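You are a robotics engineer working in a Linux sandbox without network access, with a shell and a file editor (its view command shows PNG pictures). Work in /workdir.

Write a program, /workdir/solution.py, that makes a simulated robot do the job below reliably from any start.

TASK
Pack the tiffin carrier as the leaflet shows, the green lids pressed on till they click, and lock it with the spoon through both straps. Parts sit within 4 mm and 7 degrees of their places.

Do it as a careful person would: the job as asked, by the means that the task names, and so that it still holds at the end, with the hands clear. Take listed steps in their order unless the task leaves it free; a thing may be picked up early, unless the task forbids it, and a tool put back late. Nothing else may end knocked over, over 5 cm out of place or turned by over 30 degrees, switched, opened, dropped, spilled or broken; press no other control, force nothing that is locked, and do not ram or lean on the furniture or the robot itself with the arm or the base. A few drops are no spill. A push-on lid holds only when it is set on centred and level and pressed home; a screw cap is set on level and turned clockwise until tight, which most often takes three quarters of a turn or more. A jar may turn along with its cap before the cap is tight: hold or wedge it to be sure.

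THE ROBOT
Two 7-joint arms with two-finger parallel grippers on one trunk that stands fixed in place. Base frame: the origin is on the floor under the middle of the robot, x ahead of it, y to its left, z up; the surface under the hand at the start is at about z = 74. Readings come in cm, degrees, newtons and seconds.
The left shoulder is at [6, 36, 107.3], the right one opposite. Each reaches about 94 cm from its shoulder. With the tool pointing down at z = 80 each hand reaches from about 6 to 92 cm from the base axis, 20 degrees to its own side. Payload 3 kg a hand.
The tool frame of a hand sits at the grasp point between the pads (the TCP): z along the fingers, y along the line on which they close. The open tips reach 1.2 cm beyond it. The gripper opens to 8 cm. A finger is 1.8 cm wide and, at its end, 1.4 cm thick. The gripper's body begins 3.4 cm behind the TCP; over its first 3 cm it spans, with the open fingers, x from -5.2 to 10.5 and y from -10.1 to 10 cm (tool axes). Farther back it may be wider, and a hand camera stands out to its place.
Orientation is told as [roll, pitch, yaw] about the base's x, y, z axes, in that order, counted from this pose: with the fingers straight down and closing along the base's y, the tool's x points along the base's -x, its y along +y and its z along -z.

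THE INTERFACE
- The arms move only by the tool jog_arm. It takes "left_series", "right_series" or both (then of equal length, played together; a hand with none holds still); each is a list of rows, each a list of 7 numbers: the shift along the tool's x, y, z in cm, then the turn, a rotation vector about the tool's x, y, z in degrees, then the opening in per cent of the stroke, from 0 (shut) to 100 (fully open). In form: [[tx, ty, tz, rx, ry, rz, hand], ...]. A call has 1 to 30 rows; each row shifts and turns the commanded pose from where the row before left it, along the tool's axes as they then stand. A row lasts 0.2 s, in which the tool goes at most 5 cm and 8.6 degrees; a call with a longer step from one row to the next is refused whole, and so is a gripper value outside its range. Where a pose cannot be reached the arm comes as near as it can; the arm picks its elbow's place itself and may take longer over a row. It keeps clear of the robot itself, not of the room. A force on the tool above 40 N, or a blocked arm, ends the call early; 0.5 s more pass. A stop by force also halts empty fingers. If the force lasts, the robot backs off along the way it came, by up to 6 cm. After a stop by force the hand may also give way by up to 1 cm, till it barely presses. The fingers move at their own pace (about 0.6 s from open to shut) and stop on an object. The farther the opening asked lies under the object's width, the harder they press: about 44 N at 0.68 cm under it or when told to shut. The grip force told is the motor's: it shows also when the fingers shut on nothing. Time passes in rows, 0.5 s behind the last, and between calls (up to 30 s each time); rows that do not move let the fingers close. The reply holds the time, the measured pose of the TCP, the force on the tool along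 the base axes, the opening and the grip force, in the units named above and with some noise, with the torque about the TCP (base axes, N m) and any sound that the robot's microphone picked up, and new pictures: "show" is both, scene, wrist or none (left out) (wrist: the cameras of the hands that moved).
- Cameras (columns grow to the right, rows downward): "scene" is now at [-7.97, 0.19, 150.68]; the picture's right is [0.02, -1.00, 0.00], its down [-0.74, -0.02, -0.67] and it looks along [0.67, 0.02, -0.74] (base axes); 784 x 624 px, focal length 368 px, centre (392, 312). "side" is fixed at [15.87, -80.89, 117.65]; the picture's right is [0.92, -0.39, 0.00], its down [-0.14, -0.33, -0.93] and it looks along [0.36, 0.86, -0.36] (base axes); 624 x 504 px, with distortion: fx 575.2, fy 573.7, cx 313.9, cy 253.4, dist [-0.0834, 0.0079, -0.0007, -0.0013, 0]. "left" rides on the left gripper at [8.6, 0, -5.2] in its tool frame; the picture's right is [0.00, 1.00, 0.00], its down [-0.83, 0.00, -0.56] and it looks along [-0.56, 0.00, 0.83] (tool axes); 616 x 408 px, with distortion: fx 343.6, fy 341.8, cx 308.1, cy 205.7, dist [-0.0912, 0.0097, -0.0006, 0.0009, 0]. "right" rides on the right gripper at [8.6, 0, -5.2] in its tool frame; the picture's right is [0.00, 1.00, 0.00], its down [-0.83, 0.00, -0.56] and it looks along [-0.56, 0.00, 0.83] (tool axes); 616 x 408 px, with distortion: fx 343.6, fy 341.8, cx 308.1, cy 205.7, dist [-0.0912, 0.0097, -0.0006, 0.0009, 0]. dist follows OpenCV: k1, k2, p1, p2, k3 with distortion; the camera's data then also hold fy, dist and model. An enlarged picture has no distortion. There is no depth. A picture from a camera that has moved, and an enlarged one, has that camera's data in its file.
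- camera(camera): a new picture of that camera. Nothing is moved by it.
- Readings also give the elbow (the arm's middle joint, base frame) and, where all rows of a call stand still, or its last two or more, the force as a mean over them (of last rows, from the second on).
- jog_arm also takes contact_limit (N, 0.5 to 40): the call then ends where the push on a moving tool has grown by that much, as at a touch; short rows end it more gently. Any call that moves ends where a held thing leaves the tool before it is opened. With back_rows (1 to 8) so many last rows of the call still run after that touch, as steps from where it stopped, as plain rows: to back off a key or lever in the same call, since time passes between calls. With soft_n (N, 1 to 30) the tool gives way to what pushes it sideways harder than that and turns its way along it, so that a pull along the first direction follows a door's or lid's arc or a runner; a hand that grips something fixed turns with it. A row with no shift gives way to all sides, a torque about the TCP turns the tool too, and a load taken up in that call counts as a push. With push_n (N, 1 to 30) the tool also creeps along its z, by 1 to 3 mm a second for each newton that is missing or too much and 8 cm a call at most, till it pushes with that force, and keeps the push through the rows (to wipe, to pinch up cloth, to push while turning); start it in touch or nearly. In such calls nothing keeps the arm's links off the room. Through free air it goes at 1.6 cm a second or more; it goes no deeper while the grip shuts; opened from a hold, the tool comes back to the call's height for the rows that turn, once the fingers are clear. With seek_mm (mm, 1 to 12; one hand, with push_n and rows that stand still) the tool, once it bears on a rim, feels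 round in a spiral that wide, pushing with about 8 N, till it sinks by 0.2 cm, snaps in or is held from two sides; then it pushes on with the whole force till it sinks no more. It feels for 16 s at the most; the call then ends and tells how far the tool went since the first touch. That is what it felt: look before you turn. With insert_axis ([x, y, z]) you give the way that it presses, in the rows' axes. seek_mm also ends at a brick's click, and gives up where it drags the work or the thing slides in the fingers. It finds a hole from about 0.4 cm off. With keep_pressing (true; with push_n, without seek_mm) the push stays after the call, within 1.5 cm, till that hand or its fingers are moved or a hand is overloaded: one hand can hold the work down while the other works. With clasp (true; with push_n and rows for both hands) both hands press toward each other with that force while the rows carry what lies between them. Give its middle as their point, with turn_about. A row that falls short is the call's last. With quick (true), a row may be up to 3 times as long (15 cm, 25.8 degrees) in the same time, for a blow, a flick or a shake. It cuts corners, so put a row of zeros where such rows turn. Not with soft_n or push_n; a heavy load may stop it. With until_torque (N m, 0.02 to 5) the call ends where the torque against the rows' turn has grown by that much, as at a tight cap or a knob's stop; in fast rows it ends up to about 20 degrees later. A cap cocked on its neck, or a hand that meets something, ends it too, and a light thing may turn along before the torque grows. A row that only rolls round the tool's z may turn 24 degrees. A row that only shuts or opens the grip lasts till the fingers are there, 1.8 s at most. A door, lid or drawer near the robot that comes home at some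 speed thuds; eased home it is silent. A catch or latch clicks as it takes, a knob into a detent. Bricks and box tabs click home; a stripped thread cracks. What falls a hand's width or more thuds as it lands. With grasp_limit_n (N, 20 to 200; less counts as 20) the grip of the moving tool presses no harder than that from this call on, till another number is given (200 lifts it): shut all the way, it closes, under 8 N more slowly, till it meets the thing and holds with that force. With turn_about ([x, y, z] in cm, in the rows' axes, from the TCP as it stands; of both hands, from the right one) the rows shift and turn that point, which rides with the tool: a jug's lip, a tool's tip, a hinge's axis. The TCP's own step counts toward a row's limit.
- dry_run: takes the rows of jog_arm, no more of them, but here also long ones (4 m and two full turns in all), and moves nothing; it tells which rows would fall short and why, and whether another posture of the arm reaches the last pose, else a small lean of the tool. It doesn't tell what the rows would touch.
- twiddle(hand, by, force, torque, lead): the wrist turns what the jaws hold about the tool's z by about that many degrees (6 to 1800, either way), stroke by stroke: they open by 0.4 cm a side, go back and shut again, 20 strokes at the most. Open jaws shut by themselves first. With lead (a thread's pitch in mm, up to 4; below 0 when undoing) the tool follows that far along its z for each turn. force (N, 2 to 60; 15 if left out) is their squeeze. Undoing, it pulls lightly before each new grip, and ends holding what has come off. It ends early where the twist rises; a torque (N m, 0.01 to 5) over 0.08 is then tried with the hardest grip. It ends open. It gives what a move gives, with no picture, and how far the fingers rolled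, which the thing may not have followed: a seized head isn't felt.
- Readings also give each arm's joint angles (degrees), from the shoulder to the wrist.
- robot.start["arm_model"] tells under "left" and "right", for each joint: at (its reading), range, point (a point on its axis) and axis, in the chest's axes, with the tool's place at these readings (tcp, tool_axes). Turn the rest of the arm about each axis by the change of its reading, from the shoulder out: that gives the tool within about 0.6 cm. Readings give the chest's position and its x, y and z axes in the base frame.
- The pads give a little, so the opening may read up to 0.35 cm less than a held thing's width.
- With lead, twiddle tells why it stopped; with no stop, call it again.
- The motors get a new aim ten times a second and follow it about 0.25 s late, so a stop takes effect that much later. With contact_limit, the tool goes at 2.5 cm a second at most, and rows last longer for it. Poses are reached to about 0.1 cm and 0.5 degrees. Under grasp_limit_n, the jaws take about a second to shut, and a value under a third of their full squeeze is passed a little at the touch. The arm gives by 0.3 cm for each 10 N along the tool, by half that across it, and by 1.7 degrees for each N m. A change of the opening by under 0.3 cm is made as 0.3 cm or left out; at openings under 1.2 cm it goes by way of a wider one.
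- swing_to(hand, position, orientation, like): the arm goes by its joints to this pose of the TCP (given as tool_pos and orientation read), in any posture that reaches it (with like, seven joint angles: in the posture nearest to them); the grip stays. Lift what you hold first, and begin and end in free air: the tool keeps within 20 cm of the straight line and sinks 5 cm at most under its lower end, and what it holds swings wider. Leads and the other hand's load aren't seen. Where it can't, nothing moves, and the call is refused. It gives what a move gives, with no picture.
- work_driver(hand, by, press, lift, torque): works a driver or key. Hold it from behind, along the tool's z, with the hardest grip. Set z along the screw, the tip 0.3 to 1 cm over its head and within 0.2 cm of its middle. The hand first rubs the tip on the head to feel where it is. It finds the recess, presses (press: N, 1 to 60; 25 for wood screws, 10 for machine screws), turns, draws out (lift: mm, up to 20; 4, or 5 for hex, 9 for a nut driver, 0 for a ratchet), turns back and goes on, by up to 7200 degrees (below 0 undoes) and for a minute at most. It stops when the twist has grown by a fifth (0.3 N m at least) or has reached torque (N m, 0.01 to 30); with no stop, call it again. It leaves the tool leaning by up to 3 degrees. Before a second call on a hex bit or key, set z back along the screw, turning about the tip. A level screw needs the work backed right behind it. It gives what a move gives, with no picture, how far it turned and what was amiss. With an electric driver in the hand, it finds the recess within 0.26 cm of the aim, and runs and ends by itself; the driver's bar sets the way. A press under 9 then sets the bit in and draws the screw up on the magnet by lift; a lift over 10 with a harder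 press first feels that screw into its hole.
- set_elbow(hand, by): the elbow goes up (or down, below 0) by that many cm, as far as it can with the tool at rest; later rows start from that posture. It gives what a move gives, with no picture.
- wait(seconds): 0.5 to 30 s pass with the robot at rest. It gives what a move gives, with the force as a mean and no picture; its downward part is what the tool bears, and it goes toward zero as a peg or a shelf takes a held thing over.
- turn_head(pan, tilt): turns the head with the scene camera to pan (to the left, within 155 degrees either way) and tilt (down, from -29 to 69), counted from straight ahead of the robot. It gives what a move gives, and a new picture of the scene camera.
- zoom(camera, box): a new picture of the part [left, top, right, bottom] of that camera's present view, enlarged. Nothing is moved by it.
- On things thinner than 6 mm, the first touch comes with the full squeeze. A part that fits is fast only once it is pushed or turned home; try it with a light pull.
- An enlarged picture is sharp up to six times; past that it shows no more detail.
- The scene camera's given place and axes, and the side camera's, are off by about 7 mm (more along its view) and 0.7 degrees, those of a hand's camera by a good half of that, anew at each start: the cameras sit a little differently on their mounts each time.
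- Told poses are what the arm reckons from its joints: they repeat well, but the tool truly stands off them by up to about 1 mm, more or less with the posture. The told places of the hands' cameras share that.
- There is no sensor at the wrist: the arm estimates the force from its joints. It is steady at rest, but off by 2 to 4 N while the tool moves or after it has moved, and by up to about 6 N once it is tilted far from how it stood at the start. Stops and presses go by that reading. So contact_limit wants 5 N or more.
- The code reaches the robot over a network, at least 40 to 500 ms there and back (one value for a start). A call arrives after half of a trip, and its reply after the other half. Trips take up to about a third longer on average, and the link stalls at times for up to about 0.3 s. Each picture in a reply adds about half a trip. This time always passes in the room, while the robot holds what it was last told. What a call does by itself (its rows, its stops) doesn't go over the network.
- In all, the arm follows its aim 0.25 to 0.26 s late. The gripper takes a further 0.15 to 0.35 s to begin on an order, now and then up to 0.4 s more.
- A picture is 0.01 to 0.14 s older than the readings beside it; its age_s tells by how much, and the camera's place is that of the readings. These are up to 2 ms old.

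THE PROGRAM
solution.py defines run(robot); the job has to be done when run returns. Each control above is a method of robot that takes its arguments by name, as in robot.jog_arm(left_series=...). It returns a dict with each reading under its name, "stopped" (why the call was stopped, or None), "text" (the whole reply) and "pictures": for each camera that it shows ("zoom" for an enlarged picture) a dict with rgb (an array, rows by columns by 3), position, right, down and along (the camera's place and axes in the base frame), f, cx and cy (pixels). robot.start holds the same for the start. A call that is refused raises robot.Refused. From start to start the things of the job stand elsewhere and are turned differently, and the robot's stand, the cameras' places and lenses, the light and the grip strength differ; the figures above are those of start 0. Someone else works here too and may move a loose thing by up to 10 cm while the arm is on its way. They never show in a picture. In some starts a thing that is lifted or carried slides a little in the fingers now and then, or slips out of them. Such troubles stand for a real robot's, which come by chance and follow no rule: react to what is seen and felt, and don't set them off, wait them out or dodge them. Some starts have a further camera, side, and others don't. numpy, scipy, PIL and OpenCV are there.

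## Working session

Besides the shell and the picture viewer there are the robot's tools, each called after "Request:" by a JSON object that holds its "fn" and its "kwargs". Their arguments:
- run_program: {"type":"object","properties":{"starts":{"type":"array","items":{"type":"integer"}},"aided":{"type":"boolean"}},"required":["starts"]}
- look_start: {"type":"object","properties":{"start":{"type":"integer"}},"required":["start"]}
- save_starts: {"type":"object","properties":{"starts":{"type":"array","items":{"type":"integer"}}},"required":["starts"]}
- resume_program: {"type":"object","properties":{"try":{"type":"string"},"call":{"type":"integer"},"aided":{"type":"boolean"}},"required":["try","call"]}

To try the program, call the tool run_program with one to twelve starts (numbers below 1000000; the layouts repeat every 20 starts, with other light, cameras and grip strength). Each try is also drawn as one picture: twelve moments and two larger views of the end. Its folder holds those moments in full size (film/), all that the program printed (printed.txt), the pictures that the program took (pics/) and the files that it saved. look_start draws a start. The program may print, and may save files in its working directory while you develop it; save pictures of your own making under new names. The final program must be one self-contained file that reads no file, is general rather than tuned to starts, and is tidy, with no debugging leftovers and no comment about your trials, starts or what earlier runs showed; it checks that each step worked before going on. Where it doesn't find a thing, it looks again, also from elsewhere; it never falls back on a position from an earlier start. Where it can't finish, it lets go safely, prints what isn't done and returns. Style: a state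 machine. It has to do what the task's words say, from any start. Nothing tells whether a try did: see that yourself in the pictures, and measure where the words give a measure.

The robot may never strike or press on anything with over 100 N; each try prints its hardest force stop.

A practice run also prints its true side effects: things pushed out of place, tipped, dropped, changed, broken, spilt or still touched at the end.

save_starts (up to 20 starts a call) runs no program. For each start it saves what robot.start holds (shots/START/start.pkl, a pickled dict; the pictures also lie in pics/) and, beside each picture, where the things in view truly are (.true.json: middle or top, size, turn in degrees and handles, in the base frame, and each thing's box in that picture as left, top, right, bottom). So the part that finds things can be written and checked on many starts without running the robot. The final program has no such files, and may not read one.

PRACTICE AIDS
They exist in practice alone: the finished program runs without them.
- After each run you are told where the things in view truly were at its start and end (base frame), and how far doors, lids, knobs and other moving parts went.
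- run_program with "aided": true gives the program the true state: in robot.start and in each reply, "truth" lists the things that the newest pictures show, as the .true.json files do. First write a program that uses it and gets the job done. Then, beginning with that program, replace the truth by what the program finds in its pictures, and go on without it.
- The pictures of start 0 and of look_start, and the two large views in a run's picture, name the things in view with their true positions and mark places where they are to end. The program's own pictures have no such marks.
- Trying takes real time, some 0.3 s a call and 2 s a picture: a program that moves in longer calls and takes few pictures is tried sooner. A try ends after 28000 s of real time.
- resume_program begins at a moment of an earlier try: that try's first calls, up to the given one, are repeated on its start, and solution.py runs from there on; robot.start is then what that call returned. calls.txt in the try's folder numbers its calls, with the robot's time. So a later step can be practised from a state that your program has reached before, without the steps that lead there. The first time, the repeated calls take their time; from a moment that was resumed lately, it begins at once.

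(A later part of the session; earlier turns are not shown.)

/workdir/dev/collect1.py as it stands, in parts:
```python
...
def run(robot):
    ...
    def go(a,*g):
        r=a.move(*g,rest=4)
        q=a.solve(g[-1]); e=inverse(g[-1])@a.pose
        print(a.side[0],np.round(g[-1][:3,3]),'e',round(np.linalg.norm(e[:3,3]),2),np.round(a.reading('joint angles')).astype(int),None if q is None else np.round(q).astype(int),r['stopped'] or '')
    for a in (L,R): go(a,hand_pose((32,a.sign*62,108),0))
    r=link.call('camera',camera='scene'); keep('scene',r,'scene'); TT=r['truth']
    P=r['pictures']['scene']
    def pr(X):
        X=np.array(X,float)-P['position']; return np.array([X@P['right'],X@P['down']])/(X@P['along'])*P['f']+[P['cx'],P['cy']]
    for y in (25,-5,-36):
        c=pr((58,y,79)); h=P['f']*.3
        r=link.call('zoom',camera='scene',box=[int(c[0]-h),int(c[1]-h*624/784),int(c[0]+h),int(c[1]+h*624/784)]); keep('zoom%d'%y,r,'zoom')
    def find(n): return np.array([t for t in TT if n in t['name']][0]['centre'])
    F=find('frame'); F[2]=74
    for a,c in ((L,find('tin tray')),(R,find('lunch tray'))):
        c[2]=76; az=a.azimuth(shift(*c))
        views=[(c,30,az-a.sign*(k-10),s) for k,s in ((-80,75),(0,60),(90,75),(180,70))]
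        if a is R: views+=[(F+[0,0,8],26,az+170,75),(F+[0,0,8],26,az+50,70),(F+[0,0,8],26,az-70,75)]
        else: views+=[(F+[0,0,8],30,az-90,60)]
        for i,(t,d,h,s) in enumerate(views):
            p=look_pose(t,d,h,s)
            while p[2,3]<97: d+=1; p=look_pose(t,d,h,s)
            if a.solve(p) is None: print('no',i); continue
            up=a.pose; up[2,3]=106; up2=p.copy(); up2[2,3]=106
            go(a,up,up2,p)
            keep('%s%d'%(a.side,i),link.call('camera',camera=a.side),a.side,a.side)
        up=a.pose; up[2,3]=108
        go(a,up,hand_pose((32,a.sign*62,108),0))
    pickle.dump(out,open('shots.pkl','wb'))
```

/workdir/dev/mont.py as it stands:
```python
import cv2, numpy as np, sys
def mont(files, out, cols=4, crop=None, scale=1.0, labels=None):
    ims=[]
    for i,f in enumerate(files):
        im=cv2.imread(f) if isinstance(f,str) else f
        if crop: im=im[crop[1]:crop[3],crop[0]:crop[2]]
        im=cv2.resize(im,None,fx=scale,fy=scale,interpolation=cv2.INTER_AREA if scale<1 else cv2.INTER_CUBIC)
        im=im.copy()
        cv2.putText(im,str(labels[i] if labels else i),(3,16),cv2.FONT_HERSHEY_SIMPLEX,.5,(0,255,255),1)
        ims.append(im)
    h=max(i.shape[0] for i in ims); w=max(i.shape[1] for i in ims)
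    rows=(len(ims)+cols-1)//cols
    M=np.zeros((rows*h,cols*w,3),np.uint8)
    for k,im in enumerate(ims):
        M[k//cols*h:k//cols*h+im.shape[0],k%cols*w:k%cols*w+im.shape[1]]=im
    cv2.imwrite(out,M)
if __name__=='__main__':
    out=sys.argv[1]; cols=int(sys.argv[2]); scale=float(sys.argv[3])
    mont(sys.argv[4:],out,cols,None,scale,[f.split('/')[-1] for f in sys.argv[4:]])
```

```bash
cd /workdir; sed -i "s/def find(n): return .*/def find(*n): return np.mean([t['centre'] for t in TT if any(k in t['name'] for k in n)],0)/; s/find('tin tray')/find('rice tin','empty tiffin','tiffin lid')/; s/find('lunch tray')/find('plate','handle','spoon','idli','chutney')/" dev/collect1.py; sed -i 's/^        print(a.side\[0\]/        print(file=log,*(a.side[0]/; s/r\[.stopped.\] or .. *)$/r["stopped"] or ""))/; s/^    out=\[\]/    out=[]; log=open("log.txt","w")/' dev/collect1.py; sed -i "s/    pickle.dump(out,open('shots.pkl','wb'))/    pickle.dump(out,open('shots.pkl','wb')); log.close()/" dev/collect1.py; grep -n "print" dev/collect1.py; cat src/p0_base.py src/p3_arm.py dev/collect1.py > solution.py; python3 -c "import solution"
```

```text
11:        print(file=log,*(a.side[0],np.round(g[-1][:3,3]),'e',round(np.linalg.norm(e[:3,3]),2),np.round(a.reading('joint angles')).astype(int),None if q is None else np.round(q).astype(int),r["stopped"] or ""))
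30:            if a.solve(p) is None: print('no',i); continue
```

Request:
{"fn": "run_program", "kwargs": {"starts": [0,1,3], "aided": true}}

```text
start 0: the program ran to its end; ended at 96 s after 32 calls; force stops 0; side effects: none; picture: runs/012_start0/film.png
truly, at the start (base frame, cm): tiffin carrier frame middle [61.7, 0.0, 83.3], turned 105.0 degrees; rice tin middle [46.0, 21.1, 77.0], turned -93.0 degrees; small inner plate middle [64.0, -34.5, 75.2], turned -90.0 degrees; empty tiffin tin middle [46.8, 37.5, 77.0], turned -93.0 degrees; empty tiffin tin middle [63.9, 20.8, 77.0], turned -77.0 degrees; tiffin lid middle [62.9, 39.1, 75.6], turned -175.0 degrees; tiffin handle middle [65.8, -18.9, 77.3], turned -90.0 degrees; long locking spoon middle [43.3, -25.8, 75.7], turned -90.0 degrees; chutney pot middle [50.3, -14.7, 75.7], turned -90.0 degrees; small white idli middle [51.8, -29.7, 75.5], turned -90.0 degrees; chutney pot middle [50.3, -22.2, 75.7], turned -90.0 degrees; small white idli middle [51.8, -37.2, 75.5], turned -90.0 degrees; green pot lid middle [58.1, -14.7, 74.9], turned -90.0 degrees; green pot lid middle [73.5, -23.9, 74.5], turned -95.0 degrees; lunch tray middle [54.8, -25.7, 74.9], turned -90.0 degrees; tin tray middle [54.2, 28.9, 74.7], turned -93.0 degrees
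truly, at the end (base frame, cm): tiffin carrier frame middle [61.7, 0.0, 83.3], turned 105.0 degrees; rice tin middle [46.0, 21.1, 77.0], turned -93.0 degrees; small inner plate middle [64.0, -34.5, 75.2], turned -90.0 degrees; empty tiffin tin middle [46.8, 37.5, 77.0], turned -93.0 degrees; empty tiffin tin middle [63.9, 20.8, 77.0], turned -77.0 degrees; tiffin lid middle [62.9, 39.1, 75.6], turned -175.0 degrees; tiffin handle middle [65.8, -18.9, 77.3], turned -90.0 degrees; long locking spoon middle [43.3, -25.8, 75.7], turned -90.0 degrees; chutney pot middle [50.3, -14.7, 75.7], turned -90.0 degrees; small white idli middle [51.8, -29.7, 75.5], turned -90.0 degrees; chutney pot middle [50.3, -22.2, 75.7], turned -90.0 degrees; small white idli middle [51.8, -37.2, 75.5], turned -90.0 degrees; green pot lid middle [58.1, -14.7, 74.9], turned -90.0 degrees; green pot lid middle [73.5, -23.9, 74.5], turned -95.0 degrees; yellow t-shirt middle [60.4, 76.7, 76.8], its own corners (two of the hem, then the upper outer ends) [[58.1, 71.6, 74.1], [52.6, 81.8, 74.2], [52.2, 81.1, 74.2], [65.1, 74.3, 74.1]], the middle of its top edge [66.2, 81.5, 74.5], 19% lying open

start 1: the program ran to its end; ended at 84 s after 32 calls; force stops 0; side effects: none; picture: runs/012_start1/film.png
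truly, at the start (base frame, cm): tiffin carrier frame middle [55.1, -2.6, 83.3], turned -175.0 degrees; rice tin middle [43.0, 14.4, 77.0], turned -89.0 degrees; small inner plate middle [59.0, -39.5, 75.2], turned -90.0 degrees; empty tiffin tin middle [42.7, 30.8, 77.0], turned -89.0 degrees; empty tiffin tin middle [58.6, 14.7, 77.0], turned -89.0 degrees; tiffin lid middle [58.3, 31.1, 75.6], turned -89.0 degrees; tiffin handle middle [60.8, -23.9, 77.3], turned -90.0 degrees; long locking spoon middle [38.3, -30.8, 75.7], turned -90.0 degrees; chutney pot middle [45.3, -19.7, 75.7], turned -90.0 degrees; small white idli middle [46.8, -34.7, 75.5], turned -90.0 degrees; chutney pot middle [71.6, -34.5, 75.3], turned 140.0 degrees; small white idli middle [46.8, -42.2, 75.5], turned -90.0 degrees; green pot lid middle [53.1, -19.7, 74.9], turned -90.0 degrees; green pot lid middle [53.4, -30.2, 74.9], turned -113.0 degrees; tin tray middle [50.7, 22.8, 74.7], turned -89.0 degrees; lunch tray middle [49.8, -30.7, 74.9], turned -90.0 degrees
truly, at the end (base frame, cm): tiffin carrier frame middle [55.1, -2.6, 83.3], turned -175.0 degrees; rice tin middle [43.0, 14.4, 77.0], turned -89.0 degrees; small inner plate middle [59.0, -39.5, 75.2], turned -90.0 degrees; empty tiffin tin middle [42.7, 30.8, 77.0], turned -89.0 degrees; empty tiffin tin middle [58.6, 14.7, 77.0], turned -89.0 degrees; tiffin lid middle [58.3, 31.1, 75.6], turned -89.0 degrees; tiffin handle middle [60.8, -23.9, 77.3], turned -90.0 degrees; long locking spoon middle [38.3, -30.8, 75.7], turned -90.0 degrees; chutney pot middle [45.3, -19.7, 75.7], turned -90.0 degrees; small white idli middle [46.8, -34.7, 75.5], turned -90.0 degrees; chutney pot middle [71.6, -34.5, 75.3], turned 140.0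 degrees; small white idli middle [46.8, -42.2, 75.5], turned -90.0 degrees; green pot lid middle [53.1, -19.7, 74.9], turned -90.0 degrees; green pot lid middle [53.4, -30.2, 74.9], turned -113.0 degrees; yellow t-shirt middle [55.4, 71.7, 76.8], its own corners (two of the hem, then the upper outer ends) [[53.1, 66.6, 74.1], [47.6, 76.8, 74.2], [47.2, 76.1, 74.2], [60.1, 69.3, 74.1]], the middle of its top edge [61.2, 76.5, 74.5], 19% lying open

start 3: the program ran to its end; ended at 87 s after 32 calls; force stops 0; side effects: none; picture: runs/012_start3/film.png
truly, at the start (base frame, cm): tiffin carrier frame middle [50.1, -17.9, 83.3], turned 94.0 degrees; rice tin middle [36.5, 2.4, 77.0], turned -93.0 degrees; small inner plate middle [54.0, -54.5, 75.2], turned -90.0 degrees; empty tiffin tin middle [37.3, 18.8, 77.0], turned -93.0 degrees; empty tiffin tin middle [52.1, 1.6, 77.0], turned -93.0 degrees; tiffin lid middle [52.8, 18.0, 75.6], turned -93.0 degrees; tiffin handle middle [57.3, -39.7, 77.3], turned -103.0 degrees; long locking spoon middle [33.3, -45.8, 75.7], turned -90.0 degrees; chutney pot middle [40.3, -34.7, 75.7], turned -90.0 degrees; small white idli middle [44.0, -50.6, 75.5], turned -179.0 degrees; chutney pot middle [40.3, -42.2, 75.7], turned -90.0 degrees; small white idli middle [41.8, -57.2, 75.5], turned -90.0 degrees; green pot lid middle [48.1, -34.7, 74.9], turned -90.0 degrees; green pot lid middle [48.7, -43.2, 74.9], turned -70.0 degrees; lunch tray middle [44.8, -45.7, 74.9], turned -90.0 degrees; tiffin leaflet middle [74.4, -21.1, 87.3], turned -86.0 degrees
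truly, at the end (base frame, cm): tiffin carrier frame middle [41.0, -14.2, 83.3], turned 98.0 degrees; rice tin middle [36.5, 2.4, 77.0], turned -93.0 degrees; small inner plate middle [54.0, -54.5, 75.2], turned -90.0 degrees; empty tiffin tin middle [37.3, 18.8, 77.0], turned -93.0 degrees; empty tiffin tin middle [52.1, 1.6, 77.0], turned -93.0 degrees; tiffin lid middle [52.8, 18.0, 75.6], turned -93.0 degrees; tiffin handle middle [57.3, -39.7, 77.3], turned -103.0 degrees; long locking spoon middle [33.3, -45.8, 75.7], turned -90.0 degrees; chutney pot middle [40.3, -34.7, 75.7], turned -90.0 degrees; small white idli middle [44.0, -50.6, 75.5], turned -179.0 degrees; chutney pot middle [40.3, -42.2, 75.7], turned -90.0 degrees; small white idli middle [41.8, -57.2, 75.5], turned -90.0 degrees; green pot lid middle [48.1, -34.7, 74.9], turned -90.0 degrees; green pot lid middle [48.7, -43.2, 74.9], turned -70.0 degrees; yellow t-shirt middle [50.4, 56.7, 76.8], its own corners (two of the hem, then the upper outer ends) [[48.1, 51.6, 74.1], [42.6, 61.8, 74.2], [42.2, 61.1, 74.2], [55.1, 54.3, 74.1]], the middle of its top edge [56.2, 61.5, 74.5], 19% lying open; lunch tray middle [44.8, -45.7, 74.9], turned -90.0 degrees
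```

```bash
cd /workdir; cat runs/012_start3/log.txt runs/012_start1/log.txt; ls runs/012_start3/pics | head -50 | tr '\n' ' '; df -h /workdir | tail -1
```

```text
l [ 32.  62. 108.] e 0.12 [ -4 -41 -36 148 -25  69 -24] [-45 -33   0 149   0  64 -45] 
r [ 32. -62. 108.] e 0.09 [-24 -35 -19 149 -12  65 -35] [-45 -33   0 149   0  64 -45] 
l [44.  9. 97.] e 0.05 [ 17  -5  13 140  27  49  68] [ 30  -5   0 140  26  49  68] 
l [38. 13. 97.] e 0.08 [ 26 -16   9 151   5  49   8] [ 35 -16   0 152   1  48  11] 
l [45. 11. 97.] e 0.07 [ 32  -4   6 139 -23  52 -60] [ 38  -4   0 138 -24  53 -60] 
l [48.  9. 97.] e 0.04 [  44   -5  -11  146   -8   25 -164] [  33   -5    0  146   -5   25 -166] 
l [ 54. -12. 102.] e 0.05 [ 50  26  -5  90  -2  66 -77] [ 46  26   0  90  -4  65 -76] 
l [ 32.  62. 108.] e 0.09 [ -2 -42 -38 148 -26  69 -23] [-45 -33   0 149   0  64 -45] 
r [ 45. -45.  97.] e 0.08 [-25 -16   6 152  28  49  66] [-19 -16   0 152  26  48  68] 
r [ 38. -43.  97.] e 0.03 [-15 -29   2 163   2  50  10] [-13 -29   0 163   1  50  11] 
r [ 44. -48.  97.] e 0.07 [ -4 -15  -7 150 -26  53 -58] [-11 -15   0 150 -24  52 -59] 
r [ 47. -48.  97.] e 0.06 [  16  -19  -35  157  -28   27 -150] [ -16  -16    0  158   -5   25 -166] 
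r [ 50. -18.  99.] e 0.11 [  27  -10   -3  146  -27   34 -109] [  24  -10    0  146  -27   34 -110] 
r [ 49. -19.  99.] e 0.06 [ 19  -2   4 131  -3  65 -10] [ 23  -2   0 131  -3  65 -10] 
r [ 50. -18.  99.] e 0.02 [ 12  -7   6 141  28  46  84] [ 18  -7   0 141  27  45  84] 
r [ 32. -62. 108.] e 0.09 [ -2 -42 -38 148 -26  69 -23] [-45 -33   0 149   0  64 -45] 
l [ 32.  62. 108.] e 0.12 [ -7 -40 -34 148 -22  68 -26] [-45 -33   0 149   0  64 -45] 
r [ 32. -62. 108.] e 0.05 [-19 -36 -23 149 -15  66 -32] [-45 -33   0 149   0  64 -45] 
l [50. 21. 97.] e 0.01 [  8  -5   5 140  26  49  68] [ 13  -5   0 140  26  49  69] 
l [43. 24. 97.] e 0.07 [ 17 -16   1 151   2  48  10] [ 18 -16   0 151   1  49  11] 
l [51. 24. 97.] e 0.08 [ 22  -4  -2 138 -24  53 -60] [ 20  -4   0 138 -24  53 -60] 
l [54. 22. 97.] e 0.04 [  35   -5  -19  146   -8   25 -164] [  16   -5    0  146   -5   25 -166] 
l [ 57.   4. 102.] e 0.11 [ 41  13  -8 109  -2  60 -72] [ 33  13   0 109  -5  59 -71] 
l [ 32.  62. 108.] e 0.14 [ -7 -40 -34 148 -22  68 -26] [-45 -33   0 149   0  64 -45] 
r [ 53. -31.  97.] e 0.03 [ -9  -4  10 140  27  49  68] [  1  -4   0 140  26  49  69] 
r [ 45. -32.  97.] e 0.02 [ -1 -16   7 151   4  49   9] [  6 -15   0 151   1  49  11] 
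r [ 53. -34.  97.] e 0.05 [  6  -3   3 138 -24  53 -60] [  9  -3   0 138 -24  53 -60] 
r [ 56. -32.  97.] e 0.08 [  19   -5  -15  145   -8   25 -165] [   4   -5    0  145   -5   26 -166] 
r [55. -3. 99.] e 0.07 [  30    8    6  125  -23   35 -121] [  36    8    0  125  -22   34 -122] 
r [54. -4. 99.] e 0.06 [ 33  17   3 106  -6  70 -17] [ 35  17   0 106  -5  71 -17] 
r [55. -2. 99.] e 0.09 [ 33  12  -3 116  25  53  80] [ 30  12   0 116  24  53  81] 
r [ 32. -62. 108.] e 0.17 [  9 -49 -46 147 -34  75 -15] [-45 -33   0 149   0  64 -45] 
000_left.json 000_left.png 000_right.json 000_right.png 000_scene.json 000_scene.png 000_side.json 000_side.png 004_scene.json 004_scene.png 005_zoom.json 005_zoom.png 006_zoom.json 006_zoom.png 007_zoom.json 007_zoom.png 010_left.json 010_left.png 013_left.json 013_left.png 016_left.json 016_left.png 019_left.json 019_left.png 022_left.json 022_left.png 027_right.json 027_right.png 030_right.json 030_right.png 033_right.json 033_right.png 036_right.json 036_right.png 038_right.json 038_right.png 041_right.json 041_right.png 044_right.json 044_right.png /dev/vda        252G  1.8G   80G   3% /
```

```bash
cd /workdir; p=runs/012_start3/pics; python3 dev/mont.py view/a.png 2 1 $p/004_scene.png $p/005_zoom.png $p/006_zoom.png $p/007_zoom.png; python3 dev/mont.py view/b.png 3 1 $p/01[0-9]_left.png $p/02?_left.png $p/02?_right.png $p/0[34]?_right.png
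```

```text
(no output)
```

View /workdir/view/a.png

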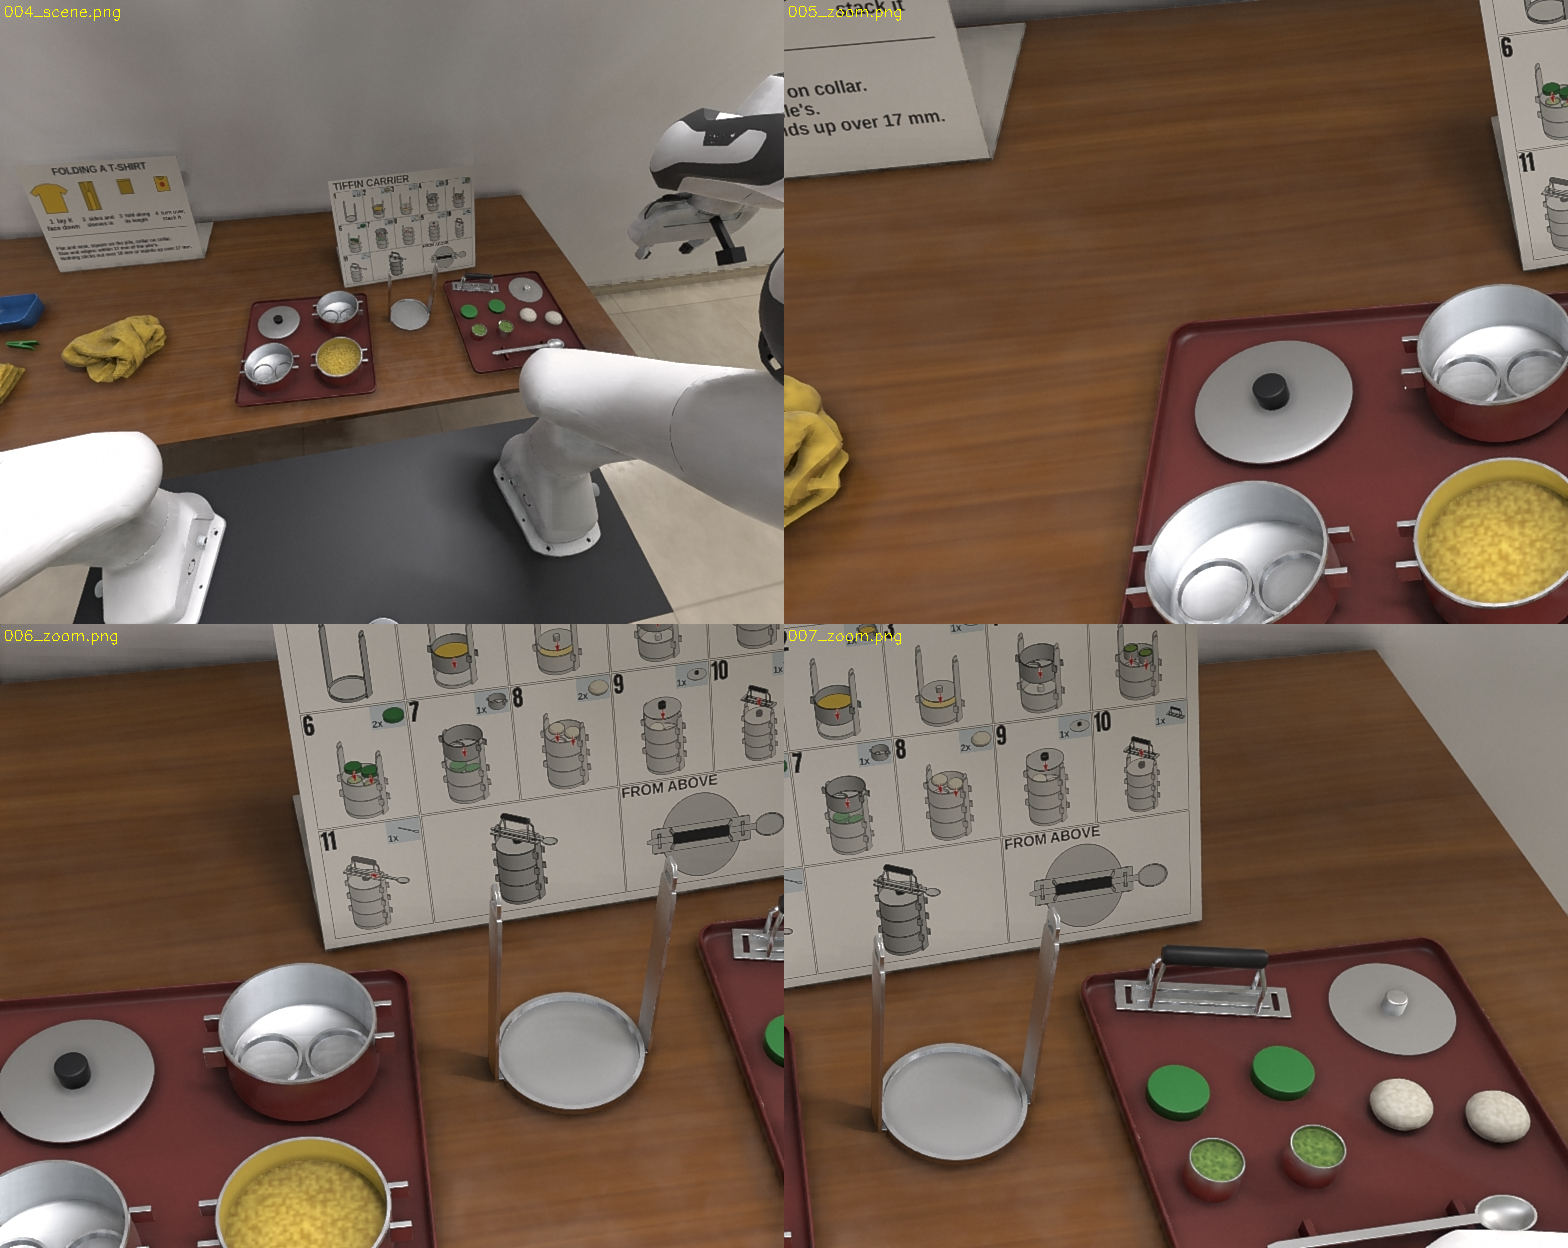

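View /workdir/view/b.png

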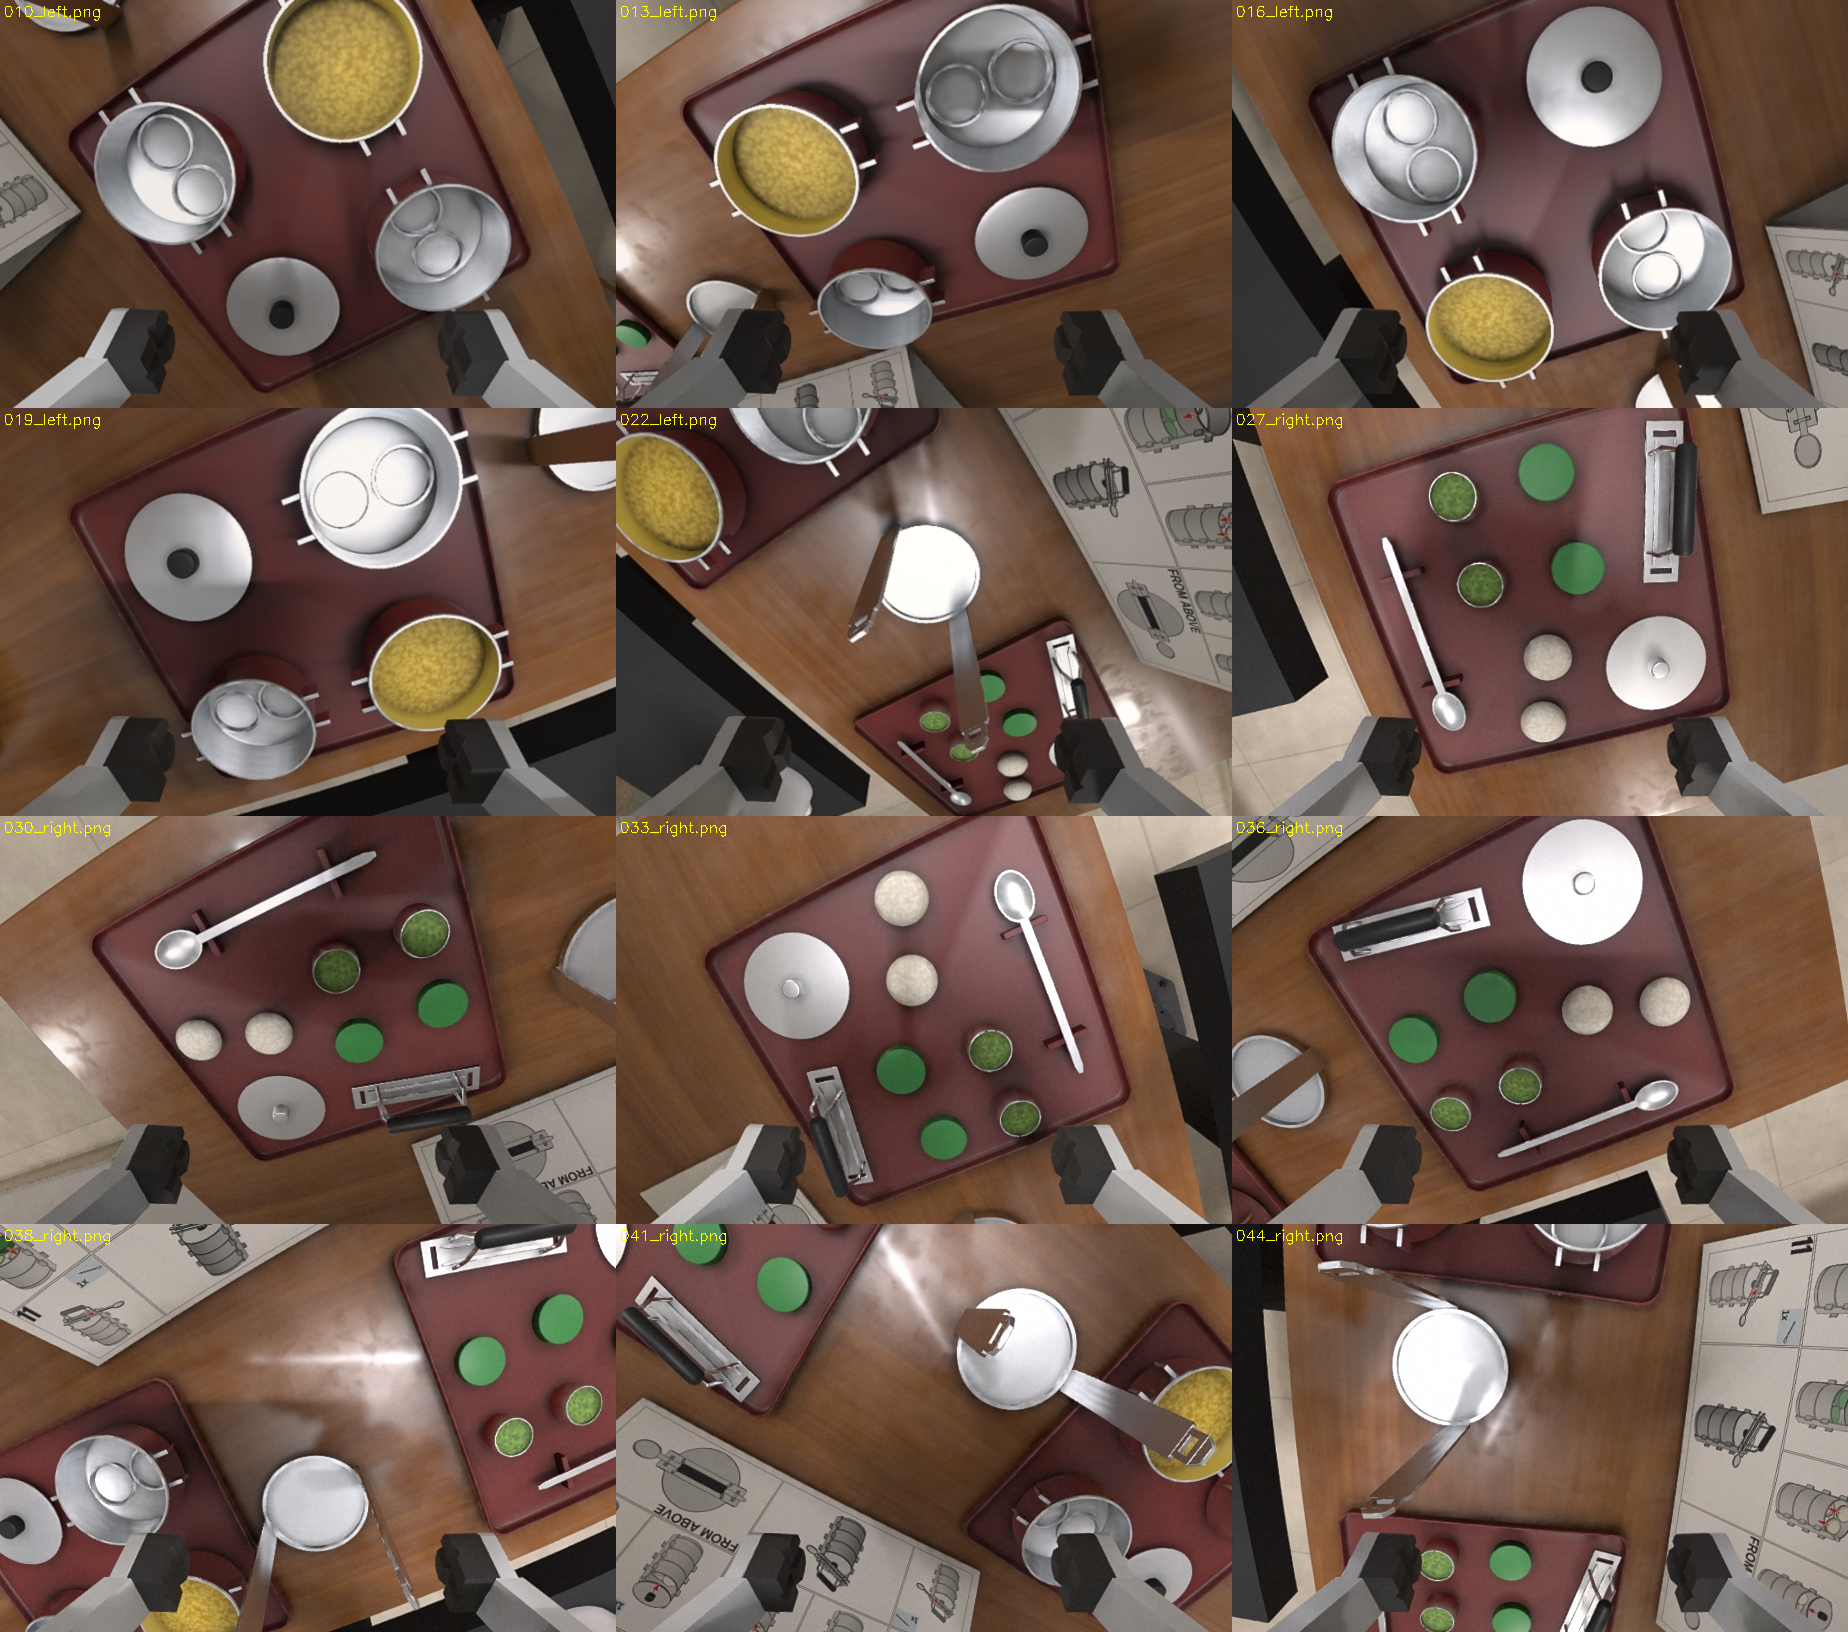

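```bash
cd /workdir; sed -i 's/for y in (25,-5,-36):/for y in (24,-8,-40):/; s/c=pr((58,y,79)); h=P\[.f.\]\*.3/c=pr((52,y,77)); h=P["f"]*.36/' dev/collect1.py; cat src/p0_base.py src/p3_arm.py dev/collect1.py > solution.py; python3 -c "import solution"
```

```text
(no output)
```

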